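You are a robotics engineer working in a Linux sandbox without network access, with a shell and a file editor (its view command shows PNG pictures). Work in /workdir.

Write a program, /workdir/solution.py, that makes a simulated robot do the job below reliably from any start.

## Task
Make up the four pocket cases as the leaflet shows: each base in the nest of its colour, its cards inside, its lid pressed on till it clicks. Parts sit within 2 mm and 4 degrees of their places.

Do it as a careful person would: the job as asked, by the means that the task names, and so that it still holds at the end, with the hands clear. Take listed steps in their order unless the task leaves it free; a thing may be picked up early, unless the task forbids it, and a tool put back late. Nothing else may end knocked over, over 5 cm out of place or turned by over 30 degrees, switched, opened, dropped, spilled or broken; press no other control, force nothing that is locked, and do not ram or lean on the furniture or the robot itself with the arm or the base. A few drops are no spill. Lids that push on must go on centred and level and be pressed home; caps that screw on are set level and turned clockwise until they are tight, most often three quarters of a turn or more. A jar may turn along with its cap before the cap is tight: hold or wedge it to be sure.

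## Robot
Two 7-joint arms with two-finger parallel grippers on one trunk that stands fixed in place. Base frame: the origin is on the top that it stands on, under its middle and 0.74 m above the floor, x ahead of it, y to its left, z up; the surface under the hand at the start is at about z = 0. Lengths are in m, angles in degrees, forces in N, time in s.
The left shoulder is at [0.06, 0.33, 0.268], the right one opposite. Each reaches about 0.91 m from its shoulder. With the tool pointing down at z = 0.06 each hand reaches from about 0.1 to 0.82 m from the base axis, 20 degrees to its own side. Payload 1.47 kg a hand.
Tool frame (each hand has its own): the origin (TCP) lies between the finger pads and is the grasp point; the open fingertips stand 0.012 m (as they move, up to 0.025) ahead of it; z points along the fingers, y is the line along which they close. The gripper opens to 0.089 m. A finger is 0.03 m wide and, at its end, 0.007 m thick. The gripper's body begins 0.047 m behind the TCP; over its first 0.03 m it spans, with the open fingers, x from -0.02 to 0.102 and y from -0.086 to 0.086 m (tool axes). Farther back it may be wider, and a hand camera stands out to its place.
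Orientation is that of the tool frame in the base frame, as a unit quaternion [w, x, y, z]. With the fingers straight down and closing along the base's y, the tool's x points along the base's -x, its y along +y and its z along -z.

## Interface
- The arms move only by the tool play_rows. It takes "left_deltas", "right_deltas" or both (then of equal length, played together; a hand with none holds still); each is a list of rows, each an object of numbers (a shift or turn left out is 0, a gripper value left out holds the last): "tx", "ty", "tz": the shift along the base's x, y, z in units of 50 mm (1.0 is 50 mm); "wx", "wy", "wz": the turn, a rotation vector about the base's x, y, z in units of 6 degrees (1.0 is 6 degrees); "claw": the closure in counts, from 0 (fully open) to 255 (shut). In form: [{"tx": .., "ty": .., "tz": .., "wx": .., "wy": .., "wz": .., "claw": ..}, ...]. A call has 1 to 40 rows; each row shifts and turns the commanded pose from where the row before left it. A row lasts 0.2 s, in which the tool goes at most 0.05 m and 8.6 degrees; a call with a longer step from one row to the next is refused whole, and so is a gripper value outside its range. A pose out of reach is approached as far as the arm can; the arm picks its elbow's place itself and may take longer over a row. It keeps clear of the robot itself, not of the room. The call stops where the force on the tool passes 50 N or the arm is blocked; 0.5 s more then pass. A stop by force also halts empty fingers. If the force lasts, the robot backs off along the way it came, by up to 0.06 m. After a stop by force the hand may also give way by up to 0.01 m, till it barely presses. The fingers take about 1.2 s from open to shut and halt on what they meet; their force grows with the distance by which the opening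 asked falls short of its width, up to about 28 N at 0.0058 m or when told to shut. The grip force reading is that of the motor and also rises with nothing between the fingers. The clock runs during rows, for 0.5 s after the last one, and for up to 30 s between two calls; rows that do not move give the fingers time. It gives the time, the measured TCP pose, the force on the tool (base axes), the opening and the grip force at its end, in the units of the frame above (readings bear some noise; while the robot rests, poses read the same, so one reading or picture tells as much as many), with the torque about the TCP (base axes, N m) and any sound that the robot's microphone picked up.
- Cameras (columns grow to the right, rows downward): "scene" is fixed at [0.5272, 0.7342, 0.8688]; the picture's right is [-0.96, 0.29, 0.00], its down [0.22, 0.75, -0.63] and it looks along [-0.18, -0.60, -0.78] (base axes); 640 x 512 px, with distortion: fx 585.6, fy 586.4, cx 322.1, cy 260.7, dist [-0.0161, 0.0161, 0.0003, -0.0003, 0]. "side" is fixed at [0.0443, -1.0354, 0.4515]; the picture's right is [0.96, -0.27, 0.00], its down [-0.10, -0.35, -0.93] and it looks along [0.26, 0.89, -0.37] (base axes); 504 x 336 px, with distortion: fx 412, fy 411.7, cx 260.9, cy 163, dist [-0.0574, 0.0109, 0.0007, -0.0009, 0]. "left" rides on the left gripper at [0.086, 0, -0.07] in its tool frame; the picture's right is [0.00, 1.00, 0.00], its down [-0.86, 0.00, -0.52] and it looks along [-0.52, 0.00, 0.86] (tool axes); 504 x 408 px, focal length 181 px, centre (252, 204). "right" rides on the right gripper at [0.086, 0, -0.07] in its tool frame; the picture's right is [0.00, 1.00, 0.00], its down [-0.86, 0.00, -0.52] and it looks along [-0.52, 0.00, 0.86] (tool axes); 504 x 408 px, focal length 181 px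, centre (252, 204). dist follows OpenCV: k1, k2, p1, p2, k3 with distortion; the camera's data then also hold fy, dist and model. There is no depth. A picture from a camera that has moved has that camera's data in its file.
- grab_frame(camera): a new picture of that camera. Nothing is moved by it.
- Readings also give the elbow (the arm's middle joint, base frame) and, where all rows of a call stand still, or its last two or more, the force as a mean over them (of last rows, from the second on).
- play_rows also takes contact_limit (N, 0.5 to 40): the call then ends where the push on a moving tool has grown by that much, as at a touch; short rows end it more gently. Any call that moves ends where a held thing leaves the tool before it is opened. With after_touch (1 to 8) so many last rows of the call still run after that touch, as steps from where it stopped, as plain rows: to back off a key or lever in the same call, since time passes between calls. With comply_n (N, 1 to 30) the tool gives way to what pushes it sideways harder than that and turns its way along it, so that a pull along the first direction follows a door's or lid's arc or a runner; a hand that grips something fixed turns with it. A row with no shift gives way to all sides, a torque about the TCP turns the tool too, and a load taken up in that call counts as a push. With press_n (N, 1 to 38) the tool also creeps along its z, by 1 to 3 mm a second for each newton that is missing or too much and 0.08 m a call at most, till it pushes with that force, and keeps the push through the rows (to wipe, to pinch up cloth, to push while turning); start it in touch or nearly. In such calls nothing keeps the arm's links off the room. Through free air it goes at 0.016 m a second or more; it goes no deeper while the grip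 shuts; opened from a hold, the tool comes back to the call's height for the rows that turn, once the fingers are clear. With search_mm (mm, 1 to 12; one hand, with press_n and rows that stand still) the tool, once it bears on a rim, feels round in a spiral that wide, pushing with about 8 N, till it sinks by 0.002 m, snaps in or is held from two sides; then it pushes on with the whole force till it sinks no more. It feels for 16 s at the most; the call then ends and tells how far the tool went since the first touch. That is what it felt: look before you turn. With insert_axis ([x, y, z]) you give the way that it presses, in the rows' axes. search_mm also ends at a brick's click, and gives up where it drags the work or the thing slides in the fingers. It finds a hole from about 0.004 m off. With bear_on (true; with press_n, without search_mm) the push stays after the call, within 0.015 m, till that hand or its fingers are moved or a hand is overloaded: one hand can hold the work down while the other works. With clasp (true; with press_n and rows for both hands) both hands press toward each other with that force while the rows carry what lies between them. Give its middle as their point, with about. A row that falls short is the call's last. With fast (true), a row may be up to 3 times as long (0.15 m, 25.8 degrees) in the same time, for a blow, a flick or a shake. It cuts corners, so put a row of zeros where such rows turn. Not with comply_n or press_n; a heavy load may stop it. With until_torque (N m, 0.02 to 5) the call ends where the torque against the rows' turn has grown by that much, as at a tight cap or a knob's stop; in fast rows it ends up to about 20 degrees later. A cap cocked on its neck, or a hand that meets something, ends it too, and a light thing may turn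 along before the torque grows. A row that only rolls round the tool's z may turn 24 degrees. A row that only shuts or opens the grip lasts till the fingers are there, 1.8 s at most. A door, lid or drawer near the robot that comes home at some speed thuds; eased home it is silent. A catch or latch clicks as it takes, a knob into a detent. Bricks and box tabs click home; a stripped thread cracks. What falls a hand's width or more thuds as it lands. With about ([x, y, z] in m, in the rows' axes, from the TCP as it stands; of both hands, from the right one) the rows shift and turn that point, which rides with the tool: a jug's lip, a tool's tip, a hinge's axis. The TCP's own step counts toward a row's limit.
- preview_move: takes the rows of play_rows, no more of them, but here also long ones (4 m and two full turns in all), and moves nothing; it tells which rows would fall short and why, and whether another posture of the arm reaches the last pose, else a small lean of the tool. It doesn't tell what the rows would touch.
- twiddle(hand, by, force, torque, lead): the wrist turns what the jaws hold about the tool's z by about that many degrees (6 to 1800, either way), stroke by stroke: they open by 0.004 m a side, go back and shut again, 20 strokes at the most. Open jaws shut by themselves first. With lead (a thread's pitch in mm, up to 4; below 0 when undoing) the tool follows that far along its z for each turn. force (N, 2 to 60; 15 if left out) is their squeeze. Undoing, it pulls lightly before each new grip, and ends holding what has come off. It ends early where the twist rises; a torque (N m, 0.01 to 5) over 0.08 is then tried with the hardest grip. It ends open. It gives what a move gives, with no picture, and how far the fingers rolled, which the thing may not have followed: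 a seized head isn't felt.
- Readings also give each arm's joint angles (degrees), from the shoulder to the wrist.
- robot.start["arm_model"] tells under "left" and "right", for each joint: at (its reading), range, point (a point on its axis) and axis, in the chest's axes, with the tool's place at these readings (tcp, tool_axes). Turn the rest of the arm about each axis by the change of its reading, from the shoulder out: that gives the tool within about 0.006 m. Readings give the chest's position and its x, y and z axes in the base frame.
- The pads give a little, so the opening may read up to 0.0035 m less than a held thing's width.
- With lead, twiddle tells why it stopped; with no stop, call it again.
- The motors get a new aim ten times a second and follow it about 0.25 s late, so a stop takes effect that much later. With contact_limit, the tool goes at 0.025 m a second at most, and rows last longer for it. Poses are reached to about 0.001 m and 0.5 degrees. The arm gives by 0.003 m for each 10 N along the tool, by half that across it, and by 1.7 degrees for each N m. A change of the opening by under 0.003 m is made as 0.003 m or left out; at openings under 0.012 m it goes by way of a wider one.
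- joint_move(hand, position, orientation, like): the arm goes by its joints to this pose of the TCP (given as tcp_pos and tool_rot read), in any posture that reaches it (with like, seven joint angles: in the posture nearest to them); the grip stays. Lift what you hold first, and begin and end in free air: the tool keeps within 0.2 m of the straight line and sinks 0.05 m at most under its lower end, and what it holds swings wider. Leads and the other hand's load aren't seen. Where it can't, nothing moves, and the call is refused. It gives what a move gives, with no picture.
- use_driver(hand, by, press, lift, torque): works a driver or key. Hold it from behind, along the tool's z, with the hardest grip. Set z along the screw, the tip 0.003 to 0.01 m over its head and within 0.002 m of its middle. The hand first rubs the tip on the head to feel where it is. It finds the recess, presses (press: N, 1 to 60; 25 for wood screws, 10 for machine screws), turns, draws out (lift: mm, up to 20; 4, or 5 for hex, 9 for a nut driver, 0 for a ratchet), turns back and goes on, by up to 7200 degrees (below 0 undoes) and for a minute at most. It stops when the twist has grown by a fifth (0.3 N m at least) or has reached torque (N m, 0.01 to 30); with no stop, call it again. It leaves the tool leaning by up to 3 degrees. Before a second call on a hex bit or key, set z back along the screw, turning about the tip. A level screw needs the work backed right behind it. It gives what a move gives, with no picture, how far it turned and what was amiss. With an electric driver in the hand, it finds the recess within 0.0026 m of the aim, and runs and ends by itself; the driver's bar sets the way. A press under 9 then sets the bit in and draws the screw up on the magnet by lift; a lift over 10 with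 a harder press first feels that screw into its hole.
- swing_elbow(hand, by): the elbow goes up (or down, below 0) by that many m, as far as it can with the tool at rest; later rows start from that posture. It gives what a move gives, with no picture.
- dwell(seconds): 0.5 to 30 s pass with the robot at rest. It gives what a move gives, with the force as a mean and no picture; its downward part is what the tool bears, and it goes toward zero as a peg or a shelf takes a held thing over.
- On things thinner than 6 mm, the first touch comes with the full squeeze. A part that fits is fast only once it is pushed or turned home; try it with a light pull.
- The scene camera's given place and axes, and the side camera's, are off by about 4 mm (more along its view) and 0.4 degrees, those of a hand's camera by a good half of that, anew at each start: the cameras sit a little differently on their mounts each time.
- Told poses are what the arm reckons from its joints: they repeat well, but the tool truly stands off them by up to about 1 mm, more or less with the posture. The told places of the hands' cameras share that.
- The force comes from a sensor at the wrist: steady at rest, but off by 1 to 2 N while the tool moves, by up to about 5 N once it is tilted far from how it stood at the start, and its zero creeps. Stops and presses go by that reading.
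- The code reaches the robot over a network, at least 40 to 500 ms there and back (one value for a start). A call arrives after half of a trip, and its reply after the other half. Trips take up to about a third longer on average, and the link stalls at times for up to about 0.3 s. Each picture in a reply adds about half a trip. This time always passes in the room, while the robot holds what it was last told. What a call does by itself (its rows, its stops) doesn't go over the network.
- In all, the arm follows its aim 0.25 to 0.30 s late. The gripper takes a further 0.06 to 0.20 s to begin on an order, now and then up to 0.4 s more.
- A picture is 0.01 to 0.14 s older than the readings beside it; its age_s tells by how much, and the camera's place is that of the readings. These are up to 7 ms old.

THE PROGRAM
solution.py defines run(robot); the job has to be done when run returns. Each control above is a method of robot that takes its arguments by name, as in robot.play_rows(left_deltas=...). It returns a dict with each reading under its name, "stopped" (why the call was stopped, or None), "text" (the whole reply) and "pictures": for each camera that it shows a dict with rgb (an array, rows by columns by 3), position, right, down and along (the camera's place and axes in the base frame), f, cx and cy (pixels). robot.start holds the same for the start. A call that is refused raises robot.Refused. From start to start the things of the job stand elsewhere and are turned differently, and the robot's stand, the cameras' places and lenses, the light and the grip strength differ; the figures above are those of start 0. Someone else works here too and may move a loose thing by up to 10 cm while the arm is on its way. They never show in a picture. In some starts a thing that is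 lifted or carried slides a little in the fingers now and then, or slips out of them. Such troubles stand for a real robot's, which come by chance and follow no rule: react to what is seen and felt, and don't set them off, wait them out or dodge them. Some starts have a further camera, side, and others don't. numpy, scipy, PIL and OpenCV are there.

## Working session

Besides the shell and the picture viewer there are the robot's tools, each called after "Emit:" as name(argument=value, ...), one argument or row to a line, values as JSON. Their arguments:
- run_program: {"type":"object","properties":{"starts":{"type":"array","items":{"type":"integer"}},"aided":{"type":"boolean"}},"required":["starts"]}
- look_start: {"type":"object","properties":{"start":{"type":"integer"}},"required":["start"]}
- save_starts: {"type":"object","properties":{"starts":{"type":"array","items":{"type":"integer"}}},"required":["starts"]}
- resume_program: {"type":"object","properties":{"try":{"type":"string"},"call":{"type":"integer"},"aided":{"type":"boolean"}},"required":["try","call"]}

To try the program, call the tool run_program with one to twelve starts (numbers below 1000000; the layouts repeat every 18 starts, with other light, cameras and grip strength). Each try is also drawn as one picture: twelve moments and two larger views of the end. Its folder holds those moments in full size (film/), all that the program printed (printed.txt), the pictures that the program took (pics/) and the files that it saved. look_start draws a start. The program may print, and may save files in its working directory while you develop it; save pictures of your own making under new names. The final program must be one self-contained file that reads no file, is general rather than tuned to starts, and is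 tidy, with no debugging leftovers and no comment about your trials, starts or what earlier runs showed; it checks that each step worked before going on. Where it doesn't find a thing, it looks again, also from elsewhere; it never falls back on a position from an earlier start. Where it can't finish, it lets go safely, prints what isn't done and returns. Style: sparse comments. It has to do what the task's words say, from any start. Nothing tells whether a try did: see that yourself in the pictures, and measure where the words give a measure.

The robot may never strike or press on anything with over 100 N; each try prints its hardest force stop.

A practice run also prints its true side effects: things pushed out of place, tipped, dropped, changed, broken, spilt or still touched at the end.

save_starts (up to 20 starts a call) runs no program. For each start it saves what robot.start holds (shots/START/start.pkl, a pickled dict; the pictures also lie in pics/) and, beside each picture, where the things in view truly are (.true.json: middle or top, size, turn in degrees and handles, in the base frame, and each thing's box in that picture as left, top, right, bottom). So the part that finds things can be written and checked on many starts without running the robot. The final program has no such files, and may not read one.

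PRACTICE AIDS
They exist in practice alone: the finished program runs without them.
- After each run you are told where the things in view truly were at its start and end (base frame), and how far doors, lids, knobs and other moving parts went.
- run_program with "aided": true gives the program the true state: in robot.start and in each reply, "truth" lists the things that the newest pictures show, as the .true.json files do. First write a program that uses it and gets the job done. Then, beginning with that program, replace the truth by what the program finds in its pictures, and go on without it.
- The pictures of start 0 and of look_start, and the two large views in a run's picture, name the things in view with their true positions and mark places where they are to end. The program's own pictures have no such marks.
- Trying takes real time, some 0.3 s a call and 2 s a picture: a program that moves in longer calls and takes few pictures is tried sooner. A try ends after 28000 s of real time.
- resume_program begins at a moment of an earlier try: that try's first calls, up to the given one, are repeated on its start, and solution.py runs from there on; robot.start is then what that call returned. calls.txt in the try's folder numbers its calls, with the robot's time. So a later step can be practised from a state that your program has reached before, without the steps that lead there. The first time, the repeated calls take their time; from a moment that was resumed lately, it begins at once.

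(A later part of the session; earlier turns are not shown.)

```bash
cd /workdir && sed -n 560,1120p solution.py
```

```text
# ---------------------------------------------------------------- arms

class Trouble(Exception):
    """A step didn't work, and may be tried again."""


class FellShort(Trouble):
    """An arm couldn't get to a pose."""


class Hopeless(Trouble):
    """There is no use in trying the step again at once."""


class Jammed(Trouble):
    """A part won't go into its place."""


Box = namedtuple("Box", "pose size radius", defaults=(0,))
Load = namedtuple("Load", "shape colour pose width origin lie view support", defaults=(0, None, FLAT, None, 0))

TABLE_TOP = Box(frame(), (4, 4, 0))
ROBOT_BOXES = [Box(frame(*shoulder), (0, 0, height), radius) for shoulder in SHOULDERS.values()
               for height, radius in ((0.33, 0.048), (0.012, 0.064))]
ROBOT_BOXES += [Box(frame(), (0, 0, 0.05), 0.048), Box(frame(-0.03), (0.17, 0.05, 0.12), 0.008),
                Box(frame(-0.1), (0.16, 0, 0.6), 0.025)]


def clearance(points, boxes):
    """The least gap between the points and the boxes, which reach down to the table and have round corners."""
    least = np.full(points.shape[:-2], np.inf)
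    for pose, size, radius in boxes:
        local = transform(np.linalg.inv(pose), points)
        beyond = np.abs(local[..., :2]) - np.array(size[:2]) / 2
        beside = np.linalg.norm(np.maximum(beyond, 0), axis=-1) + np.minimum(beyond.max(axis=-1), 0) - radius
        least = np.minimum(least, np.maximum(beside, local[..., 2] - size[2]).min(axis=-1))
    return least


def hand_points(opening):
    """Points on the surface of fingers, gripper, camera and wrist."""
    inner, tip = opening / 2, -fingertip(opening)
    fingers = [grid(np.linspace(-0.015, 0.015, 4), (-inner - out, inner + out), [tip + up])
               for out, up in ((0, 0), (0.007, 0), (0.011, 0.015), (0.017, 0.035), (0.034, 0.05))]
    wrist = [circle(0.05, z, 10) for z in (0.15, 0.2, 0.25)]
    body = [grid((-0.03, 0.03), np.linspace(-0.07, 0.07, 5), (0.047, 0.1)),
            grid((-0.015, 0.015), (-0.086, 0.086), (0.047, 0.075)),
            grid((-0.07, -0.105), (-0.02, 0.02), (0.055, 0.095)), grid([0.062], (-0.02, 0.02), (0.07, 0.12))]
    return np.vstack(fingers + wrist + body)


def part_points(shape):
    outline = np.vstack(rectangle(0, 0, *shape.size[:2], 0, (5, 3)))[:, :3]
    return np.vstack([outline, corners(shape.size)])


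def raised(pose, height):
    return frame(z=height) @ pose


def drawn_up(hand, height):
    """The hand's pose that much higher, in the plane of its fingers."""
    way = np.cross(hand[:3, 1], np.cross((0, 0, 1), hand[:3, 1]))
    return frame(*way * height / way[2]) @ hand


def steps_between(poses):
    """The shifts and turns that lead from each pose to the next, in the base's axes."""
    turns = Rotation.from_matrix(poses[1:, :3, :3] @ np.swapaxes(poses[:-1, :3, :3], 1, 2))
    return np.diff(poses[:, :3, 3], axis=0), turns.as_rotvec(degrees=True)


def effort(shifts, turns, stride=STRIDE):
    """How many rows each step needs."""
    return np.maximum(np.linalg.norm(shifts, axis=1) / stride, np.linalg.norm(turns, axis=1) / TURN_STRIDE)


def as_row(shift, turn):
    return dict(zip(("tx", "ty", "tz", "wx", "wy", "wz"), np.r_[shift / 0.05, turn / 6].tolist()))


def claw(opening):
    return int(np.clip(round(255 * (1 - opening / FULL_OPENING)), 0, 255))


class Arm:
    """One arm with its gripper and camera. A stance gives a pose as seen from the shoulder: the wrist's
    bearing and distance, the TCP's height, and the hand's twist from that bearing, pitch and roll."""

    def __init__(self, robot, side):
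        self.robot, self.side, self.shoulder = robot, side, SHOULDERS[side]
        self.outward = np.sign(self.shoulder[1])
        self.mount, self.balance, self.jig, self.sightings = np.zeros(6), Balance(), None, []
        self.load, self.clicks = None, 0
        self.read(robot.start)
        self.aim = self.pose

    def read(self, reply):
        self.pose = frame(*reply[f"{self.side}_tcp_pos"])
        self.pose[:3, :3] = Rotation.from_quat(np.roll(reply[f"{self.side}_tool_rot"], -1)).as_matrix()
        self.pose = self.pose @ HAND_TO_TOOL
        self.opening = reply[f"{self.side}_opening"]
        self.joints = reply[f"{self.side}_joint angles"]
        self.clock = reply["time_s"]
        self.clicks += "snap" in str(reply.get("heard"))

    def view(self, reply=None):
        reply = reply or self.robot.grab_frame(camera=self.side)
        return View(reply["pictures"][self.side], self.pose, self.opening, self.mount, self.balance)

    def stance(self, pose):
        wrist = pose[:2, 3] + WRIST * pose[:2, 2] - self.shoulder
        bearing = np.degrees(np.arctan2(wrist[1], wrist[0]))
        yaw, pitch, roll = Rotation.from_matrix(pose[:3, :3]).as_euler("ZYX", degrees=True)
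        twist = (yaw - bearing) % 360
        if pose is self.aim:
            by_joint = 180 + self.outward * self.joints[6]
            twist = by_joint + wrap(twist - by_joint)
        return np.array([bearing, np.linalg.norm(wrist), pose[2, 3], twist, pitch, roll])

    def poses(self, stances):
        bearing, distance, z, twist, pitch, roll = np.array(stances, float).T
        poses = np.tile(np.eye(4), (len(z), 1, 1))
        poses[:, :3, :3] = Rotation.from_euler("ZYX", np.c_[bearing + twist, pitch, roll], degrees=True).as_matrix()
        wrists = self.shoulder + distance[:, None] * np.c_[np.cos(bearing * DEG), np.sin(bearing * DEG)]
        poses[:, :3, 3] = np.c_[wrists - WRIST * poses[:, :2, 2], z]
        return poses

    def across(self, poses):
        """How far the wrist is from the other arm's shoulder."""
        return np.linalg.norm(poses[..., :2, 3] + WRIST * poses[..., :2, 2] - self.shoulder * (1, -1), axis=-1)

    def strain(self, pose, caution=0):
        """How awkward the pose is for this arm; infinite if it is out of reach, or within caution of that."""
        bearing, distance, z, twist = self.stance(pose)[:4]
        reach = np.hypot(distance, z + WRIST * pose[2, 2] - SHOULDER_HEIGHT)
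        across = self.across(pose)
        if min(0.69 - reach, distance - 0.182, across - 0.14) < caution or abs(twist - 180) > 166 or abs(bearing) > 135:
            return np.inf
        cramp = (max(0.26 - distance, 0) / 0.03) ** 2 + (max(0.26 - across, 0) / 0.036) ** 2
        return cramp + max(reach - 0.56, 0) * 25 + max(abs(twist - 180) - 145, 0) / 8

    def points(self, opening=None, load=None):
        points, load = hand_points(self.opening if opening is None else opening), load or self.load
        return np.vstack([points, transform(load.pose, part_points(load.shape))]) if load else points

    def sweep(self, start, end):
        """Poses from one stance to another, a row apart."""
        rough = self.poses(np.linspace(start, end, 13))
        count = int(np.ceil(12 * effort(*steps_between(rough)).max() * 1.02))
        return self.poses(np.linspace(start, end, max(count, 1) + 1)[1:])

    def routes(self, start, goal, points, boxes):
        """Clear ways between two poses that go round the shoulder, the lowest and most direct first.
        Beside the other arm's shoulder the hand stays low, and comes and goes along its own arm."""
        first, last = self.stance(start), self.stance(goal)
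        tall = [box for box in boxes if box.size[2] > 0.06]
        margin = min(0.012, clearance(transform(np.array([start, goal]), points), tall).min() - 0.002)
        boxes = [box if box.size[2] > 0.06 else box._replace(pose=raised(box.pose, 0.016 - margin)) for box in boxes]
        nearest = 0.26 if np.abs(first - last)[[0, 3, 4]].max() > 12 else 0
        across = self.across(np.array([start, goal]))
        berth, cramped = min(0.19, *across) - 0.003, across < 0.21
        levels = np.unique(np.maximum((0, 0.082, 0.092, 0.105, 0.14, 0.22, 0.33), min(first[2], last[2])))
        for level, distance in itertools.product(levels, (None, 0.3, 0.22, 0.42)):
            keys = np.array([first, first, last, last])
            keys[1:3, 1] = distance or np.clip(keys[1:3, 1], nearest, np.where(cramped, 0.46, 1))
            keys[1:3, 2] = np.maximum(keys[1:3, 2], level)
            keys[::3, 2] = np.maximum(keys[::3, 2], np.where(cramped, min(level, 0.082), level))
            keys = [first, *keys, last]
            legs = [self.sweep(a, b) if np.any(a != b) else np.zeros((0, 4, 4)) for a, b in zip(keys, keys[1:])]
            middle = np.concatenate([self.poses(keys[1:2]), *legs[1:-1]])
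            if self.across(middle).min() > berth and clearance(transform(middle, points), boxes).min() >= margin:
                yield np.concatenate([*legs, [goal]])

    def route(self, *wishes):
        return next(self.routes(*wishes), None)

    def allows(self, *paths):
        """Whether the robot says that the arm can follow these paths from where it is."""
        keys = [path[np.unique(np.linspace(0, len(path) - 1, 36 // len(paths)).round().astype(int))] for path in paths]
        rows = [as_row(*step) for step in zip(*steps_between(np.concatenate([[self.aim], *keys])))]
        try:
            text = self.robot.preview_move(**{f"{self.side}_deltas": rows})["text"]
        except self.robot.Refused:
            return False
        return "fall short" not in text

    def play(self, rows, **options):
        try:
            reply = self.robot.play_rows(**{f"{self.side}_deltas": rows}, **options)
        except self.robot.Refused as refusal:
            raise Trouble(f"the {self.side} arm refused a move: {refusal}")
        self.read(reply)
        if self.load and not self.holds():
            self.aim = self.pose
            raise Trouble("it slipped out of the fingers")
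        return reply

    def rows_along(self, path, stride=STRIDE):
        shifts, turns = steps_between(np.concatenate([[self.aim], path]))
        counts = np.ceil(effort(shifts, turns, stride) - 1e-4).astype(int)
        return [as_row(shift / count, turn / count) for shift, turn, count in zip(shifts, turns, counts)
                for _ in range(count)]

    def follow(self, path, opening=None):
        """Follows the path. Where the arm can't, it backs off a little."""
        start, rows = self.aim, self.rows_along(path) + [{}]
        if opening is not None and abs(opening - self.opening) > 0.002:
            rows[0]["claw"] = claw(opening)
        for first in range(0, len(rows), 40):
            reply = self.play(rows[first:first + 40])
            stopped = reply.get("stopped") or "out of reach" in reply["text"] and first + 40 < len(rows)
            if stopped:
                break
        miss = to_vector(relative(path[-1], self.pose))
        if not stopped and np.linalg.norm(miss[:3]) < 0.004 and np.linalg.norm(miss[3:]) < 2 * DEG:
            self.aim = path[-1] @ from_vector(0.3 * miss)
            return
        self.aim = self.pose
        passed = np.argmin(np.linalg.norm((path - self.pose) * (0.2, 0.2, 0.2, 1), axis=(1, 2)))
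        self.play(self.rows_along([*path[:passed][::-1], start][:3])[:39] + [{}])
        self.aim = self.pose
        raise FellShort(f"the {self.side} arm didn't get there")

    def straighten(self):
        """Brings the elbow back over the line from shoulder to wrist, as it drifts aside in long moves."""
        aim = self.aim
        try:
            if abs(self.joints[2]) > 22:
                self.read(self.robot.swing_elbow(hand=self.side, by=0.3))
            if abs(self.joints[2]) > 22:
                bearing, _, _, twist, _, _ = self.stance(self.aim)
                like = np.array(self.joints) * (0, 1, 0, 1, 0, 1, 0)
                like[[0, 6]] = -self.outward * bearing, self.outward * (twist - 180)
                if np.abs(like - self.joints).max() > 90 and aim[2, 3] < 0.14:  # the hand swings wide on the way
                    self.rise(0.16 - aim[2, 3])
                turn = Rotation.from_matrix((self.aim @ HAND_TO_TOOL)[:3, :3]).as_quat()
                self.read(self.robot.joint_move(hand=self.side, position=self.aim[:3, 3].tolist(),
                                                orientation=np.roll(turn, 1).tolist(), like=like.tolist()))
        except self.robot.Refused:
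            pass
        if self.aim is not aim:
            self.move(aim)

    def move(self, pose, opening=None):
        self.follow(pose[None], opening)

    def rise(self, height):
        """Draws the hand up by that much, or as far as it can."""
        goal = drawn_up(self.aim, height)
        self.play(self.rows_along([goal]) + [{}])
        self.aim = goal if abs(self.pose[2, 3] - goal[2, 3]) < 0.004 else self.pose

    def travel(self, goal, boxes, opening=None):
        """Goes to the goal by the first clear route, or failing that by one that the robot allows."""
        for attempt in range(3):
            routes = self.routes(self.aim, goal, self.points(max(self.opening, opening or 0)), boxes)
            path = next((path for path in itertools.islice(routes, max(attempt - 1, 0), 12)
                         if attempt == 0 or self.allows(path)), None)
            if path is None:
                break
            try:
                self.follow(path, opening)
            except FellShort:
                self.straighten()
                continue
            if not self.load:
                self.straighten()
            return
        raise FellShort(f"there is no way there for the {self.side} arm")

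    def lower(self, z, force, stride, by_way_of=()):
        """Goes straight down to z or till it meets that force, and tells whether it did."""
        top = by_way_of[-1] if by_way_of else self.aim
        goal = raised(top, z - top[2, 3])
        rows = self.rows_along([*by_way_of, goal], max(stride, (top[2, 3] - z) / 30))
        touched = bool(self.play(rows + [{}], contact_limit=force).get("stopped"))
        self.aim = raised(goal, self.pose[2, 3] - z) if touched else goal
        return touched

    def set_opening(self, opening):
        self.play([{"claw": claw(opening)}])

    def holds(self):
        return self.load is not None and self.opening > min(self.load.width, self.load.shape.grip) - 0.007


# ---------------------------------------------------------------- what lies where

class Thing:
    """A loose part, as the pictures so far have shown it."""

    def __init__(self, colour, lie=FLAT):
        self.colour, self.lie, self.weight, self.lid_evidence = colour, lie, 0, 0
        self.fits, self.seen_in = None, None

    def update(self, fits, weight, view):
        if LID in fits:
            self.lid_evidence += weight ** 2 * (fits[LID].score - fits[BASE].score)
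        if weight > min(0.5 * self.weight, 1.5):
            for shape in {BASE, LID} & set(self.fits or ()):
                if abs(wrap(heading(fits[shape].pose) - heading(self.fits[shape].pose))) > 90:
                    fits[shape] = fits[shape]._replace(pose=fits[shape].pose @ frame(yaw=180))
            self.fits, self.weight, self.seen_in = fits, weight, view

    @property
    def stray(self):
        return self.lie in (ASKEW, ON_SIDE)

    @property
    def shape(self):
        return PACK if PACK in self.fits else LID if self.lid_evidence > 0 else BASE

    @property
    def pose(self):
        return self.fits[self.shape].pose

    @property
    def box(self):
        shape = LID if self.shape is BASE and not self.stray else self.shape
        return Box(self.pose, (SIDEWAYS[shape] if self.lie == ON_SIDE else shape).size)


def box_corners(box):
    return transform(box.pose, (corners(box.size)[:, None] + circle(box.radius, 0, 12)).reshape(-1, 3))


class Bench:
    """The jig with its cases, the leaflet, and the loose parts."""

    def __init__(self, jig, leaflet):
        self.jig = jig
        self.cases = {colour: [] for colour in NESTS}
        self.things = []
        self.leaflet = [Box(leaflet @ frame(pitch=LEAFLET_LEAN) @ frame(0.03), (0.06, LEAFLET_WIDTH, LEAFLET_SLANT)),
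                        Box(leaflet @ frame(0.125), (0.15, LEAFLET_WIDTH, 0.07))]
        self.wall = Box(jig @ frame(relative(jig, leaflet)[0, 3] + 0.23 + 0.25), (0.5, 3, 1))
        self.table_marks = [*SHOULDERS.values(), leaflet[:2, 3]]
        spots = grid(np.arange(-0.06, 0.85, 0.03), np.arange(-0.9, 0.91, 0.03), [0.015])
        self.ground = spots[self.may_hold(spots) & (clearance(spots[:, None], self.fixed()) > 0.02)]
        self.unseen = np.ones(len(self.ground), bool)

    def may_hold(self, points):
        """Whether a loose part can lie there: before the wall, and within an arm's reach."""
        reach = np.min([np.linalg.norm(points[:, :2] - shoulder, axis=1) for shoulder in SHOULDERS.values()], axis=0)
        return (reach < 0.8) & (points[:, 0] > -0.08) & (clearance(points[:, None], [self.wall]) > 0)

    def case_boxes(self):
        return [Box(self.jig @ frame(*NESTS[colour], shape.seat), shape.size)
                for colour, case in self.cases.items() for shape in case]

    def stray_boxes(self):
        return [thing.box for thing in self.things if thing.stray]

    def tall(self):
        return ROBOT_BOXES + [self.wall] + [box._replace(radius=0.008) for box in self.leaflet]

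    def fixed(self):
        return self.tall() + self.case_boxes() + [Box(self.jig, JIG_SIZE), Box(self.jig, (0.026, 0.27, 0.008))]

    def in_the_way(self):
        """What a travelling hand keeps clear of: a loose part may have come to lie anywhere."""
        return self.tall() + self.case_boxes() + self.stray_boxes() + [TABLE_TOP._replace(pose=frame(z=LID.size[2]))]

    def on_jig(self, pose, shape):
        """Whether a part at that pose reaches over the jig's edge."""
        return clearance(transform(pose, part_points(shape)), [Box(self.jig, JIG_SIZE)]) < -0.004

    def around(self, thing=None):
        return self.fixed() + [other.box for other in self.things if other is not thing]

    def note(self, shape, colour, pose, lie):
        """Records a part whose place is known."""
        thing, fits = Thing(colour, lie), {kind: Fit(pose, None, 1, kind is shape) for kind in shapes_of(colour)}
        thing.update(fits, 10 if thing.stray else 1.5, None)
        self.things.append(thing)

    def forget(self, colour, place):
        self.things = [thing for thing in self.things
                       if thing.colour != colour or np.linalg.norm(thing.pose[:2, 3] - place) > 0.055]

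    def wanted(self, colour):
        """The shapes of this colour that are still to be put in."""
        if colour in NESTS:
            return [shape for shape in shapes_of(colour) if shape not in self.cases[colour]]
        return [PACK for case in NESTS if CARDS[case] == colour and PACK not in self.cases[case]]

    def best(self, colour):
        things = sorted((thing for thing in self.things if thing.colour == colour), key=lambda thing: -thing.weight)
        return things[:len(self.wanted(colour))]

    def find(self, shape, colour):
        things = sorted(self.best(colour), key=lambda thing: thing.lid_evidence)
        if things and len(things) == len(self.wanted(colour)):
            return things[-1 if shape is LID else 0]
        return next((thing for thing in things if thing.shape is shape), None)

    def all_found(self):
        return all(len(self.best(colour)) == len(self.wanted(colour)) for colour in COLOUR_NAMES)

    def on_table(self, points):
        """Whether the points lie between places that are known to be table. The jig stands square on it."""
        marks, points = (np.array(rows)[:, :2] @ self.jig[:2, :2] for rows in (self.table_marks, points))
        return np.all((points > marks.min(axis=0) - 0.02) & (points < marks.max(axis=0) + 0.02))

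    def observe(self, view, covers):
        """Takes in what the view shows of the loose parts. covers are outlines of what else is in view."""
        boxes = ROBOT_BOXES + self.leaflet + self.case_boxes() + self.stray_boxes() + [Box(self.jig, JIG_SIZE)]
        ignored = np.any([view.cover(points) for points in [*map(box_corners, boxes), *covers]], axis=0)
        hidden = ignored | view.blocked

        def visible(pose):
            return np.mean(~view.at(hidden, transform(pose, part_points(PACK) + (0, 0, 0.01)), True), axis=-1)

        def distance(points):
            return np.linalg.norm(points - view.camera[:3, 3], axis=-1)

        for colour in filter(self.wanted, COLOUR_NAMES):
            unmatched = [thing for thing in self.things if thing.colour == colour and not thing.stray]
            for fits in find_parts(view, colour, ignored):
                pose, _, support, _ = max(fits.values(), key=lambda fit: fit.score)
                place = pose[None, :3, 3]
                if not self.may_hold(place)[0] or clearance(place, self.fixed()) < 0.012 or support < 0.25:
                    continue
                thing = min(unmatched, key=lambda thing: apart(thing.pose, pose), default=None)
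                if thing is None or apart(thing.pose, pose) > 0.04:
                    thing = Thing(colour)
                    self.things.append(thing)
                else:
                    unmatched.remove(thing)
                thing.update(fits, support * visible(pose) ** 2 / distance(place[0]), view)
                if thing.seen_in is view and thing.weight > 1.5:
                    self.table_marks.append(pose[:2, 3])
            for thing in unmatched:
                if visible(thing.pose) > 0.6 and distance(thing.pose[:3, 3]) < 0.45 and (
                        distance(thing.pose[:3, 3]) < 0.25
                        or colour_match(view, thing.pose[None], thing.shape, colour)[0][0] < 0.2):
                    self.things.remove(thing)
        self.things = [thing for thing in self.things if thing in self.best(thing.colour) or thing.seen_in is view]
        spots = from_vector(np.c_[self.ground * (1, 1, 0), np.zeros((len(self.ground), 3))])
        self.unseen &= (visible(spots) < 0.9) | (distance(self.ground) > 0.55)


# ---------------------------------------------------------------- the job

Grip = namedtuple("Grip", "cost plain pose held width rights", defaults=(False,))
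Way = namedtuple("Way", "cost arm grip opening turn", defaults=(None,))


def grips(shape):
    """Ways to take a part: the hand's pose on it, its pose in the shut hand, and the width to straddle."""
    found = []
    for flip, shift, twist, (lean, rise) in itertools.product(
            (0, 180), (0, -11, 11, -22, 22, -33, 33), (0, -10, 10, -20, 20),
            ((0, 0), (-15, 0), (15, 0), (30, 0), (45, 0), (0, 3.5), (0, 8), (0, 12))):
        lowest = (shape.tip if lean == 0 or shape is BASE else 0.004) + rise * MM
        tip = lowest + 0.015 * abs(np.sin(lean * DEG))
        pose, square = (frame(shift * MM, 0, tip, yaw, lean) @ frame(z=fingertip(shape.grip))
                        for yaw in (flip + twist, flip))
        width = shape.size[1] / np.cos(twist * DEG) + 0.03 * abs(np.tan(twist * DEG))
        cost = (shift / 11) ** 2 + abs(lean) / 5 + abs(twist) / 2 + 30 * rise * MM / shape.size[2] / 4
        if lowest < shape.size[2] - (0.007 if twist else 0.0035):
            found.append(Grip(cost, lean == twist == rise == 0 and abs(shift) < 12, pose, np.linalg.inv(square), width))
    return found


def righting_grips(shape, lie):
    """Grips for a part that lies the wrong way. Their held pose is where it comes to lie when it has been
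    stood on an edge, leaning past its balance, and let go."""
    length, width, height = shape.size
    found = []
    if lie == ON_SIDE:
        for grip, side in itertools.product(grips(SIDEWAYS[shape]), (-1, 1)):
            fall = frame(0, side * height / 2, roll=side * 40) @ frame(0, side * width / 2)
            found += [grip._replace(held=grip.held @ fall, rights=True)] * grip.plain
    else:
        for flip in (0, 180):
            pose = frame(yaw=flip) @ frame(length / 2 - 0.014, 0, 0.0165, pitch=55) @ frame(z=fingertip(width))
            edge = frame(yaw=flip) @ frame(-length / 2, 0, height, pitch=120 if shape is LID else 113)
            found.append(Grip(0, False, pose, relative(pose, edge @ frame(-length / 2, yaw=180 + flip)), width, True))
    return found


def touches():
    """Poses of the shut hand, upright or leaning, that put its lowest edge on a part's top, and their costs."""
    spots = [(0, 0), (22, 0), (-22, 0), *itertools.product((0, 28, -28), (13, -13))]
    leans = [(0, 0)] + [pair for angle in (25, -25, 35, -35, 45, -45) for pair in ((angle, 0), (0, angle))]
    poses, costs = [], []
    for (x, y), yaw, (lean, roll) in itertools.product(spots, range(0, 360, 45), leans):
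        from_edge = frame(-0.015 * np.sign(lean), 0.007 * np.sign(roll), fingertip(0))
        poses.append(frame(x * MM, y * MM, 0, yaw, lean, roll) @ from_edge)
        costs.append(abs(lean + roll) / 12 + np.hypot(x, y) / 11)
    return np.array(poses), np.array(costs)


def has_room(hand, opening, boxes, gap):
    points = transform(hand, hand_points(opening))
    tall = [box for box in boxes if box.size[2] > 0.06]
    return clearance(points, boxes) > gap and clearance(points, tall) > gap + 0.004


def colour_of(shape, case):
    return CARDS[case] if shape is PACK else case


ORDER = (BASE, PACK, LID)
GRIPS = {shape: grips(shape) for shape in ORDER}
RIGHTING_GRIPS = {(shape, lie): righting_grips(shape, lie) for shape in ORDER for lie in (ON_SIDE, UPSIDE_DOWN)}
TOUCHES, TOUCH_COSTS = touches()
PROBES = np.vstack([[(0, 0, 0)], circle(1.2 * MM, 0, 6)[[0, 3, 1, 4, 2, 5]], circle(2.4 * MM, 0, 8)])


class Job:
    def __init__(self, robot):
        self.robot = robot
        self.arms = [Arm(robot, side) for side in SHOULDERS]
        self.bench = None
        self.active = None
        self.shut = set()
        self.doubt = None  # shape, colour and rough place of a part that needs a closer look
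        self.places, self.awkward, self.missed, self.troubled = {}, [], [], set()
        self.caution, self.deadline = dict.fromkeys(self.arms, 0), np.inf

    # ------------------------------------------------------------ getting about

    def rest(self, arm, start):
        """A pose aside, far enough out that the arm's elbow doesn't lean toward the other arm."""
        twist = np.clip(arm.stance(start)[3], 30, 330)
        rests = arm.poses([(arm.outward * bearing, distance, 0.15, twist, 0, 0)
                           for bearing in (78, 55, 35, 15, -5) for distance in (0.42, 0.35, 0.28)])
        gaps = clearance(transform(rests, arm.points()), self.bench.tall())
        return rests[np.argmax(np.minimum(gaps, 0.04))]

    def park(self, arm):
        arm.travel(self.rest(arm, arm.aim), self.bench.in_the_way())

    def use(self, arm):
        """Gives the arm the bench to itself."""
        if arm is not self.active:
            self.park(self.other(arm))
            self.active = arm

    def other(self, arm):
        return self.arms[1 - self.arms.index(arm)]

    def go(self, arm, pose, opening=None):
        """Travels there if the arm can and has a way back, and tells whether it did."""
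        self.use(arm)
        boxes = self.bench.in_the_way()
        path, back = (arm.route(*ends, arm.points(), boxes) for ends in ((arm.aim, pose), (pose, self.rest(arm, pose))))
        if path is None or back is None or not arm.allows(path):
            return False
        try:
            arm.travel(pose, boxes, opening)
        except FellShort:
            return False
        return True

    # ------------------------------------------------------------ looking

    def look(self, arm, view=None):
```

```bash
cd /workdir && sed -n 1120,1695p solution.py
```

```text
    def look(self, arm, view=None):
        view = view or arm.view()
        other = self.other(arm)
        covers = [transform(other.pose, other.points())]
        if arm.load:
            covers.append(transform(view.hand @ arm.load.pose, corners(arm.load.shape.size)))
        if view.camera[2, 2] < -0.5:
            self.bench.observe(view, covers)
        return view

    def find_bench(self):
        views = [arm.view(self.robot.start) for arm in self.arms]
        lookouts = [(arm, twist) for twist in (120, 240, 60, 300) for arm in self.arms]
        while True:
            jig = find_jig(views)
            leaflet = None if jig is None else find_leaflet(views, jig)
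            if leaflet is not None:
                break
            if not lookouts:
                raise Trouble("the jig and the leaflet weren't found")
            arm, twist = lookouts.pop(0)
            arm.travel(arm.poses([(-15 * arm.outward, 0.25, 0.36, twist, 0, 0)])[0], ROBOT_BOXES)
            views.append(arm.view())
        self.bench = Bench(jig, leaflet)
        for arm, view in zip(self.arms, views):
            arm.jig = jig
            self.look(arm, view)

    def calibrate(self, arm):
        """Looks at the jig from several sides, to learn how the camera sits on the hand."""
        way = self.bench.jig[:2, 3] - arm.shoulder
        bearing, distance = np.degrees(np.arctan2(way[1], way[0])), min(np.linalg.norm(way), 0.58)
        twists = [65, 180, 295, 240, 120]
        if arm.stance(arm.aim)[3] > 180:
            twists = [360 - twist for twist in twists]
        for twist in twists:
            pose = arm.poses([(bearing, distance, 0.16, twist, 0, 0)])[0] @ frame(-0.015)
            if len(arm.sightings) < 3 and self.go(arm, pose, FULL_OPENING):
                view = arm.view()
                fit = fit_jig(view, arm.jig)
                if fit.support > 0.5:
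                    arm.sightings.append((view.told, relative(view.camera, fit.pose), fit.information))
                    arm.jig, arm.mount = calibrate(arm.sightings, arm.jig, arm.mount)
                    view.camera = view.told @ from_vector(arm.mount)
                self.look(arm, view)
        if len(arm.sightings) < 2:
            raise Trouble(f"the {arm.side} camera couldn't get a view of the jig")
        self.bench.jig = arm.jig

    def trip(self, arm, pose):
        """Roughly how much trouble it is for the arm to get there."""
        change = np.abs(arm.stance(pose) - arm.stance(arm.aim))
        return change @ (1 / 150, 2, 0, 1 / 200, 0, 0) + (arm is not self.active)

    def inspect(self, place, count):
        """Close views of a place on the bench, from sides that differ, and the arms that took them."""
        tall, takers, views = self.bench.tall(), [], []
        poses = np.array([frame(*place, z, yaw) @ frame(x, y) for z in (0.12, 0.2) for yaw in range(0, 360, 30)
                          for x, y in ((-0.02, 0.08), (-0.02, -0.08), (-0.03, 0), (0.07, 0))])
        sights = np.linspace(transform(poses, CAMERA_PLACE[None])[:, 0], (*place, 0.03), 8, axis=1)
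        clear = (clearance(transform(poses, hand_points(FULL_OPENING)), tall) > 0.02) & (clearance(sights, tall) > 0)
        lookouts = [(arm, pose, sight[0]) for arm in self.arms for pose, sight in zip(poses[clear], sights[clear])
                    if arm.strain(pose) < np.inf]

        def cost(index):
            arm, pose, eye = lookouts[index]
            sameness = sum(max(0.14 - np.linalg.norm((eye - view.camera[:3, 3])[:2]), 0) for view in views)
            return 2 * self.trip(arm, pose) + arm.strain(pose) / 2 + 20 * pose[2, 3] + 50 * sameness

        for _ in range(count + 8):
            if lookouts and len(views) < count:
                arm, pose, _ = lookouts.pop(min(range(len(lookouts)), key=cost))
                if self.go(arm, pose, FULL_OPENING):
                    views.append(arm.view())
                    takers.append(arm)
        return takers, views

    def track_down(self, shape, colour, place):
        """Looks closely for a part round that place; it may lie askew on the jig or on other parts."""
        bench = self.bench
        takers, views = self.inspect(place, 3)
        bench.forget(colour, place)
        spots = grid(*(np.arange(-0.14, 0.141, 0.01) + middle for middle in place), [0.025])
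        alike = [thing.box for thing in bench.things if thing.colour == colour and thing.weight > 1]
        spots = spots[clearance(spots[:, None] * (1, 1, 0), alike + bench.tall()) > 0.005]
        upright, sideways = (find_stray(views, spots, model, colour) for model in (shape, SIDEWAYS[shape]))
        lie, pose = (ON_SIDE, sideways.pose) if sideways.score > upright.score + 0.1 else (ASKEW, upright.pose)
        if pose is not None:
            bench.forget(colour, pose[:2, 3])
            foot = transform(pose, part_points(shape)) * (1, 1, 0)
            if lie == ON_SIDE or clearance(foot, bench.around()) < 0.001 or pose[2, 3] > 0.004 or tilt(pose) > 9:
                bench.note(shape, colour, pose, lie)
        for arm, view in zip(takers, views):
            self.look(arm, view)

    def search(self, found, centre):
        """Looks over the table, from the centre outward, until found() or nothing is left to see."""
        bench = self.bench
        stances = [(bearing, distance, 0.24, twist, 0, 0) for bearing in range(-100, 101, 25)
                   for distance in (0.28, 0.42, 0.55) for twist in range(45, 316, 45)]
        lookouts = []
        for arm in self.arms:
            poses = arm.poses(stances)
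            poses = poses[(clearance(transform(poses, arm.points()), bench.tall()) > 0.03)
                          & (poses[:, 1, 3] * arm.outward > -0.1)]
            x, y, _ = np.moveaxis(transform(np.linalg.inv(poses), bench.ground), -1, 0)
            in_view = (x > -0.12) & (x < 0.22) & (np.abs(y) < 0.26 + 0.4 * x) & ((x < 0.07) | (np.abs(y) > 0.2))
            lookouts += zip(itertools.repeat(arm), poses, in_view)
        likely = np.exp(-np.linalg.norm(bench.ground[:, :2] - centre, axis=1) / 0.2)

        def worth(index):
            arm, pose, in_view = lookouts[index]
            return np.sum(likely[in_view & bench.unseen]) / (1.5 + self.trip(arm, pose))

        for _ in range(24):
            if found() or not lookouts:
                break
            best = max(range(len(lookouts)), key=worth)
            if worth(best) == 0:
                break
            arm, pose, in_view = lookouts.pop(best)
            if self.go(arm, pose):
                self.look(arm)
                likely[in_view] *= 0.3

    def locate(self, shape, colour):
        bench = self.bench
        last = self.places.get((shape, colour), bench.jig[:2, 3])
        for afresh in (False, True):
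            if bench.find(shape, colour) is None:
                bench.unseen |= afresh
                self.search(lambda: bench.find(shape, colour), last)
            for place in last + circle(0.13, 0, 5)[:, :2] if afresh else (last, bench.jig[:2, 3]):
                if bench.find(shape, colour) is None:
                    self.track_down(shape, colour, place)
        thing = bench.find(shape, colour)
        if thing is None:
            raise Hopeless("it wasn't found")
        self.places[shape, colour] = thing.pose[:2, 3]
        return thing

    # ------------------------------------------------------------ planning

    def seat(self, arm, shape, case, turn):
        return arm.jig @ frame(*NESTS[case], shape.seat, turn)

    def hover(self, shape, seated):
        """The hand's pose over its seated one, from which the part clears what is in the nest."""
        below = PACK.seat + PACK.size[2] if shape is LID else shape.entry
        return raised(seated, below + 0.012 - shape.seat)

    def takes(self, pose, grips, boxes):
        """The ways in which a part at this pose can be taken."""
        near = [box for box in boxes if clearance(pose[None, :3, 3] * (1, 1, 0), [box]) < 0.3] + [TABLE_TOP]
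        for grip in grips:
            hand = pose @ grip.pose
            strains = {arm: arm.strain(hand) for arm in self.arms}
            if min(strains.values()) < np.inf and has_room(hand, grip.width, near, 0.001):
                for play in (0.016, 0.01, 0.006):
                    if has_room(hand, grip.width + play, near, 0.0025):
                        yield from (Way(grip.cost + (0.016 - play) * 250 + strain, arm, grip, grip.width + play)
                                    for arm, strain in strains.items() if strain < np.inf)
                        break

    def direct_ways(self, pose, shape, case, boxes):
        """The ways to bring a part from this pose straight to its seat."""
        for way in self.takes(pose, [grip for grip in GRIPS[shape] if grip.plain], boxes):
            arm, hand = way.arm, pose @ way.grip.pose
            for turn in (0,) if shape is PACK else (0, 180):
                seated = self.seat(arm, shape, case, turn) @ way.grip.pose
                if arm.strain(seated) < np.inf and has_room(seated, shape.grip + 0.012, self.bench.tall(), 0.004):
                    swing = abs(arm.stance(seated)[3] - arm.stance(hand)[3])
                    yield way._replace(cost=way.cost + arm.strain(seated) / 2 + swing / 200, turn=turn)

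    def free_spots(self, arm, load, near, boxes, case=None, limit=np.inf):
        """Hand poses, well apart, that set the load down on clear table, from where it can go to its case."""
        shape, shunned = load.shape, list(self.awkward)
        spots = self.bench.ground[clearance(self.bench.ground[:, None] * (1, 1, 0), boxes) > 0.05]
        vectors = grid(range(len(spots)), [0], np.arange(0, 360, 30) * DEG)
        vectors = np.c_[spots[vectors[:, 0].astype(int), :2], np.zeros((len(vectors), 3)), vectors[:, 2]]
        turns = np.abs(wrap(vectors[:, 5] / DEG - heading(near)))
        order = np.argsort(np.linalg.norm(vectors[:, :2] - near[:2, 3], axis=1) + turns / 1500)
        outline, fingers = part_points(shape), hand_points(min(shape.grip + 0.03, FULL_OPENING))
        for pose in from_vector(vectors[order]):
            hand = pose @ np.linalg.inv(load.pose)
            if any(apart(pose, other) < 0.05 for other in shunned) or arm.strain(hand) > min(limit, 3):
                continue
            points = np.vstack([transform(pose, outline), transform(hand, fingers)])
            onward = (self.direct_ways(pose, shape, case, boxes) if load.lie == FLAT
                      else self.takes(pose, RIGHTING_GRIPS[shape, load.lie], boxes))
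            if (self.bench.on_table(points[:len(outline)]) and clearance(points, boxes) > 0.015
                    and (case is None or any(way.cost < limit for way in onward))):
                shunned.append(pose)
                yield hand

    def plan(self, thing, shape, case):
        """How to take the part next: for its seat, or to set it down where it can be taken for that."""
        pose, boxes = thing.fits[shape].pose, self.bench.around(thing)

        def cost(way):
            arm, hand = way.arm, pose @ way.grip.pose
            trip = abs(arm.stance(hand)[3] - arm.stance(arm.aim)[3]) / 150
            is_there = arm is self.active and self.is_over(arm, hand)
            misses = sum(np.abs((hand - other) * (0, 0, 0.05, 1)).max() < 0.006 for other in self.missed)
            purpose = 5 * (way.turn is None) - 10 * way.grip.rights
            setbacks = 3 * misses + 100 * self.caution[arm]
            return way.cost + purpose + trip + (arm is not self.active) - 2 * is_there + setbacks

        caution = dict(self.caution)
        grips = RIGHTING_GRIPS.get((shape, thing.lie), []) + GRIPS[shape] * (thing.lie != ON_SIDE)
        ways = list(self.takes(pose, grips, boxes))
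        if thing.lie == FLAT and not self.bench.on_jig(pose, shape):
            ways += self.direct_ways(pose, shape, case, boxes)
        ways.sort(key=cost)
        ways = (way for way in ways if way.arm.strain(pose @ way.grip.pose, caution[way.arm]) < np.inf)
        for way in itertools.islice(ways, 24):
            load = Load(shape, thing.colour, way.grip.held)
            if way.turn is None:
                ends = itertools.islice(self.free_spots(way.arm, load, pose, boxes), 2)
            else:
                ends = [self.seat(way.arm, shape, case, way.turn) @ way.grip.pose]
            if any(self.works(way, load, pose, end) for end in ends):
                return way
            caution[way.arm] += 0.005
        return None

    def works(self, way, load, pose, end):
        """Whether the arm can go and take the load from that pose, and carry it till the hand is at the end pose."""
        arm, hand, boxes = way.arm, pose @ way.grip.pose, self.bench.in_the_way()
        self.use(arm)
        paths = [arm.route(arm.aim, raised(hand, LOOK_HEIGHT), arm.points(way.opening), boxes), hand[None],
                 arm.route(hand, raised(end, 0.024), arm.points(load.shape.grip, load), boxes), end[None]]
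        return all(path is not None for path in paths) and arm.allows(*paths)

    @staticmethod
    def is_over(arm, hand):
        return apart(hand, arm.aim) < 0.02 and np.linalg.norm(to_vector(relative(hand, arm.aim))[3:]) < 12 * DEG

    # ------------------------------------------------------------ handling

    def approach(self, shape, colour, case):
        """Brings a hand over the part, until a look from there agrees with the plan."""
        way = view = None
        for looks in range(6):
            if self.active.clock > self.deadline:
                raise Hopeless("it is taking too long")
            thing = self.locate(shape, colour)
            pose = thing.fits[shape].pose
            self.doubt = shape, colour, pose[:2, 3]
            if way and (thing.stray or thing.seen_in is view and (way.turn is not None or looks > 1)):
                hand = pose @ way.grip.pose
                if (self.is_over(way.arm, hand) and has_room(hand, way.opening, self.bench.around(thing), 0.0012)
                        and (way.arm.strain(hand) < 1 or way.arm.allows(hand[None]))):
                    return thing, way, hand
            way = self.plan(thing, shape, case)
            if way is None:
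                if thing.weight > 2 and thing.lie in (FLAT, ASKEW):
                    self.drag(thing, shape)
                raise Trouble("neither hand can take it as it lies")
            way.arm.travel(raised(pose @ way.grip.pose, LOOK_HEIGHT), self.bench.in_the_way(), way.opening)
            view = self.look(way.arm)
            if thing not in self.bench.things:
                self.missed.append(pose @ way.grip.pose)
        raise Trouble("it couldn't be approached")

    def drags(self, thing, shape):
        """Unlike ways to slide a part to where it can be taken: an arm, and its hand's first and last pose."""
        pose, boxes = thing.fits[shape].pose, self.bench.around(thing)
        outline = transform(pose, part_points(shape))
        least = min(clearance(outline, boxes), 0.003) - 0.003
< truncated lines 271-282 >
...n self.arms]
        offered = {arm: [] for arm in self.arms}
        for _, arm, start in sorted((way for way in ways if way[0] < np.inf), key=lambda way: way[0]):
            if len(offered[arm]) < 8 and all(np.abs(start - other).max() > 0.3 for other in offered[arm]):
                for end in (shift @ start for shift in shifts):
                    if arm.strain(end) < 6 and all(has_room(at, 0, boxes, 0.002) for at in np.linspace(start, end, 4)):
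                        offered[arm].append(start)
                        yield arm, start, end
                        break

    def drag(self, thing, shape):
        """Slides a part that is hemmed in to an easier place, with the shut fingers pressed on it."""
        for arm, start, end in self.drags(thing, shape):
            if self.go(arm, raised(start, LOOK_HEIGHT), 0) and arm.allows(np.array([start, end])):
                arm.set_opening(0)
                arm.move(raised(start, 0.018))
                arm.lower(start[2, 3] - 0.01, 3, 0.003)
                rows = arm.rows_along([end @ relative(start, arm.aim)], 0.008)
                arm.play(rows + [{}], press_n=6, insert_axis=[0, 0, -1])
                arm.aim = arm.pose
                self.bench.things.remove(thing)
                self.doubt = shape, thing.colour, (thing.pose + end - start)[:2, 3]
                arm.rise(LOOK_HEIGHT)
                return

    def is_upside_down(self, arm, thing, shape):
        """A pack shows it by its face. The others are felt with shut fingers: a base is hollow, a lid is not."""
        if shape is PACK:
            return is_blank(thing.seen_in, thing.pose)
        start, opening = arm.aim, arm.opening
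        arm.set_opening(0)
        arm.move(frame(*thing.pose[:2, 3], 0.032 + fingertip(0), heading(start)))
        arm.lower(0.009 + fingertip(0), 3, 0.003)
        height = arm.pose[2, 3] - fingertip(0)
        arm.rise(0.032 - height)
        arm.move(start, opening)
        return 0.013 < height < 0.021 if shape is BASE else height < 0.013

    def grasp(self, arm, hand, opening, top, least):
        """Goes down round a part whose top is at that height, and shuts the fingers on at least that width."""
        if abs(arm.opening - opening) > 0.003:
            arm.set_opening(opening)
        arm.move(drawn_up(hand, top + 0.004 - transform(hand, hand_points(opening))[:, 2].min()))
        touched = arm.lower(hand[2, 3], 4, 0.004, [hand])
        if touched or arm.pose[2, 3] > hand[2, 3] + 0.002:
            arm.aim = arm.pose
            raise Trouble("the fingers met something") if touched else FellShort("the arm didn't get down to it")
        arm.set_opening(0)
        for _ in range(2):
            if arm.opening > least and arm.pose[2, 3] > hand[2, 3] + 0.002:  # the fingers rode up as it turned
                arm.set_opening(arm.opening + 0.008)
                arm.set_opening(0)
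        if arm.opening < least:
            raise Trouble("the fingers didn't shut on it")

    def take(self, shape, colour, case):
        """Takes the part up, and tells the turn with which it goes to its seat: None if it has to be taken anew."""
        thing, way, hand = self.approach(shape, colour, case)
        if way.turn is not None and (shape, colour) in self.troubled and self.is_upside_down(way.arm, thing, shape):
            thing.lie = UPSIDE_DOWN
            thing, way, hand = self.approach(shape, colour, case)
        _, arm, grip, opening, turn = way
        least = min(grip.width, shape.grip) - 0.01
        try:
            self.grasp(arm, hand, opening, box_corners(thing.box)[:, 2].max(), least)
            load = Load(shape, colour, grip.held, arm.opening, hand, FLAT if grip.rights or thing.stray else thing.lie)
            if turn is not None and abs(arm.opening - shape.grip) < 0.002:
                load = self.measure(arm, load)
            elif turn is not None and shape is BASE and arm.opening > shape.grip and thing.lid_evidence < 30:
                thing.lid_evidence, self.doubt = max(thing.lid_evidence, 0) + 30, None
                raise Trouble("it is as wide as a lid")
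            else:
                self.awkward.append(thing.pose)
                turn = None
        except Trouble:
            self.missed.append(hand)
            self.release(arm, 0.012 if arm.opening > least else opening)
            raise
        arm.load, self.doubt = load, None
        self.bench.things.remove(thing)
        return turn

    def measure(self, arm, load):
        """The load with its pose in the fingers as a picture shows it, while it still stands on the table."""
        view = arm.view()
        expected = view.hand @ load.pose
        expected = frame(*expected[:2, 3], 0, heading(expected))
        fit = fit_part([view], expected, load.shape, load.colour, slack(1.5, 0.5, 0.3, 0.1, 0.1, 0.5))
        if fit.score < 0.25:
            raise Trouble("it isn't where it was seen")
        return load._replace(pose=relative(view.hand, fit.pose), view=view, support=fit.support)

    def release(self, arm, widen=0.012):
        """Opens the fingers a little and draws the hand straight up."""
        arm.load = None
        arm.set_opening(min(arm.opening + widen, FULL_OPENING))
        arm.rise(LOOK_HEIGHT)
        arm.straighten()

    def set_down(self, arm, case):
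        """Puts the load on clear table, or else back where it was taken."""
        load, droop = arm.load, 0.015
        spots = (itertools.islice(self.free_spots(arm, load, arm.pose @ load.pose, self.bench.around(), *aim), 4)
                 for aim in ((case, 1.5), (case, 3), (case, 6), ()))
        for spot in itertools.chain(itertools.chain.from_iterable(spots), [load.origin]):
            if not (spot is load.origin and self.is_over(arm, spot) or self.go(arm, raised(spot, LOOK_HEIGHT))):
                continue
            self.look(arm)
            points = transform(spot, arm.points(load.shape.grip + 0.012))
            if spot is not load.origin and clearance(points, self.bench.around()) < 0.004:
                continue
            arm.lower(spot[2, 3] - 0.008, 3, 0.003)
            if arm.pose[2, 3] < spot[2, 3] + droop:
                pose = spot @ load.pose
                self.bench.note(load.shape, load.colour, pose, ASKEW if tilt(pose) > 1 else load.lie)
                self.release(arm)
                self.look(arm)
                return
            droop = arm.pose[2, 3] - spot[2, 3] + 0.003  # as early a touch elsewhere means that it hangs askew
            arm.move(raised(spot, LOOK_HEIGHT))
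        raise Trouble("there is no clear place to put it down")

    def line_up(self, arm, case, turn):
        """The hand's pose that seats the load, from one picture of both the load and the jig.
        The load has to show there just as it did when it was taken."""
        load, shape, view = arm.load, arm.load.shape, arm.view()
        load.view.camera = view.camera
        pose = fit_part([load.view, view], view.hand @ load.pose, shape, load.colour,
                        slack(2, 0.3, 0.3, 0.1, 0.2, 0.3), 200).pose
        supports = [fit_edges([seen], pose, lambda eye: part_edges(shape, eye), slack(0.2, 0.2, 0.2, 0.1, 0.1, 0.1),
                              (1.25, 1)).support for seen in (load.view, view)]
        covers = [transform(pose, corners(shape.size)), *map(box_corners, self.bench.case_boxes())]
        jig = fit_edges([view], arm.jig, jig_edges, slack(1.5, 1.5, 0.7, 0.15, 0.15, 0.3), (3, 2, 1.5), covers).pose
        if min(supports) < min(0.6 * max(load.support, *supports), 0.5):
            as_taken, as_slid = (fit_part([view], pose, shape, load.colour, spread).score
                                 for spread in (slack(0.2, 0.2, 0.2, 0.1, 0.1, 0.1), slack(5, 0.3, 2, 0.1, 4, 0.3)))
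            if min(supports) < 0.25 or as_taken < max(as_slid - 0.07, 0.5):
                raise Trouble("it has shifted in the fingers")
        arm.load = load._replace(pose=relative(view.hand, pose))
        seat = frame(*jig[:2, 3], 0, heading(jig)) @ relative(arm.jig, self.seat(arm, shape, case, turn))
        return seat @ np.linalg.inv(arm.load.pose)

    def put_in(self, arm, case, turn):
        shape = arm.load.shape
        seated = self.seat(arm, shape, case, turn) @ np.linalg.inv(arm.load.pose)
        arm.travel(self.hover(shape, seated), self.bench.in_the_way())
        seated = self.line_up(arm, case, turn)
        hover = self.hover(shape, seated)
        arm.move(hover)
        lift = []
        for offset in PROBES:
            above = [raised(seated @ frame(*offset), pose[2, 3] - seated[2, 3]) for pose in lift]
            arm.lower(seated[2, 3] - 0.003, 3.5, 0.002, lift + above)
            if arm.pose[2, 3] < seated[2, 3] + shape.proud:
                break
            lift = [raised(arm.aim, max(hover[2, 3] - 0.01 - arm.aim[2, 3], 0.002))]
        else:
            arm.move(raised(lift[0], 0.01))
            raise Jammed("it didn't go in")
        self.bench.cases[case].append(shape)
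        self.release(arm)
        self.look(arm)

    def count_lid(self, case):
        """Counts the lid as put on if it has come to lie squarely on its case."""
        lid = self.bench.find(LID, case)
        if lid:
            off = relative(self.seat(self.active, LID, case, 0), lid.pose)
            if np.linalg.norm(off[:3, 3]) < 0.005 and tilt(off) < 4 and abs(wrap(heading(off), 180)) < 4:
                self.bench.things.remove(lid)
                self.bench.cases[case].append(LID)

    def press(self, case):
        """Presses on the lid's top with the shut fingers till it clicks. A lid that stays high is taken off."""
        tops = [(arm, raised(self.seat(arm, LID, case, turn), LID.size[2] + fingertip(0)))
                for arm in self.arms for turn in (0, 180)]
        for arm, top in sorted(tops, key=lambda entry: self.trip(*entry)):
            if self.is_over(arm, top) or self.go(arm, raised(top, LOOK_HEIGHT)):
                break
        else:
            raise FellShort("neither hand can get over it")
        arm.set_opening(0)
        heights = []
        for along, force in ((0, 32), (0, 38), (0.022, 32), (-0.022, 32)):
            arm.move(top @ frame(along, 0, 0.008))
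            arm.lower(top[2, 3] - 0.02, force, 0.002)
            heights.append(arm.pose[2, 3] - top[2, 3])
            arm.move(top @ frame(along, 0, 0.025))
            clicked = heights[-1] < 0.004 and (arm.clicks or self.other(arm).clicks)
            if clicked:
                break
        arm.clicks = self.other(arm).clicks = 0
        if not clicked and max(heights) > 0.0018:
            self.bench.cases[case].remove(LID)
            self.track_down(LID, case, top[:2, 3])
            self.take(LID, case, case)
            raise Jammed("it didn't click")
        self.shut.add(case)

    def recover(self, case=None):
        """Empties the hand, and takes a closer look at a part that has given trouble."""
        arm, load = self.active, self.active.load
        if arm.holds():
            self.set_down(arm, case)
        elif load:
            way_back = (load.origin - arm.pose)[:2, 3]
            place = (arm.pose @ load.pose)[:2, 3] + way_back * 0.05 / max(np.linalg.norm(way_back), 0.1)
            self.doubt, self.places[load.shape, load.colour] = (load.shape, load.colour, place), place
            self.release(arm)
        if self.doubt:
            self.track_down(*self.doubt)
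            self.doubt = None

    def add(self, case):
        """Puts the case's next part in, and tells whether that worked. Where a part keeps jamming, the one
        under it is put in anew."""
        parts, jams = self.bench.cases[case], 0
        wanted = min(len(parts) + 1, len(ORDER))
        self.caution, self.missed, self.deadline = dict.fromkeys(self.arms, 0), [], self.active.clock + PATIENCE
        for _ in range(12):
            shape = ORDER[min(len(parts), wanted - 1)]
            try:
                self.recover(case)
                if shape is LID:
                    self.count_lid(case)
                if jams >= 2 and 0 < len(parts) < wanted:
                    jams, shape = 0, parts.pop()
                    self.doubt = shape, colour_of(shape, case), self.seat(self.active, shape, case, 0)[:2, 3]
                elif len(parts) < wanted:
                    turn = self.take(shape, colour_of(shape, case), case)
                    if turn is not None:
                        self.put_in(self.active, case, turn)
                if len(parts) == wanted:
                    if shape is LID:
                        self.press(case)
                    return True
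            except Trouble as trouble:
                print(f"{COLOUR_NAMES[colour_of(shape, case)]} {shape.name}: {trouble}")
                self.troubled.add((shape, colour_of(shape, case)))
                jams += isinstance(trouble, Jammed)
                self.caution[self.active] += 0.02 * isinstance(trouble, FellShort)
                if isinstance(trouble, Hopeless):
                    break
        self.let_go()
        return False

    def let_go(self):
        """Empties the hand: on clear table if it can, or else on whatever is under it."""
        for _ in range(2):
            try:
                return self.recover()
            except Trouble as trouble:
                print(f"While letting go: {trouble}")
        if self.active.holds():
            self.active.lower(0.02, 3, 0.003)
            self.release(self.active)

    def perform(self):
        self.find_bench()
        for arm in self.arms:
            arm.straighten()
            self.calibrate(arm)
        self.search(self.bench.all_found, self.bench.jig[:2, 3])
        failures = dict.fromkeys(NESTS, 0)

        def rank(case):
            stage = min(len(self.bench.cases[case]), len(ORDER) - 1)
            thing = self.bench.find(ORDER[stage], colour_of(ORDER[stage], case))
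            return failures[case], stage, np.linalg.norm(thing.pose[:2, 3] - self.active.shoulder) if thing else np.inf

        while waiting := [case for case in NESTS if case not in self.shut and failures[case] < 2]:
            case = min(waiting, key=rank)
            failures[case] += not self.add(case)

    def finish(self):
        if self.bench and self.active:
            self.let_go()
            self.park(self.active)

    def report(self):
        for case in NESTS:
            inside = self.bench.cases[case] if self.bench else []
            missing = [shape.name for shape in ORDER if shape not in inside]
            state = "is made up" if case in self.shut else "has its lid on, but not pressed home"
            print(f"The {COLOUR_NAMES[case]} case {'still lacks its ' + ', '.join(missing) if missing else state}.")


def run(robot):
    job = Job(robot)
    for step in (job.perform, job.finish):
        try:
            step()
        except Exception as error:
            print(f"Stopped: {error}")
    job.report()
```

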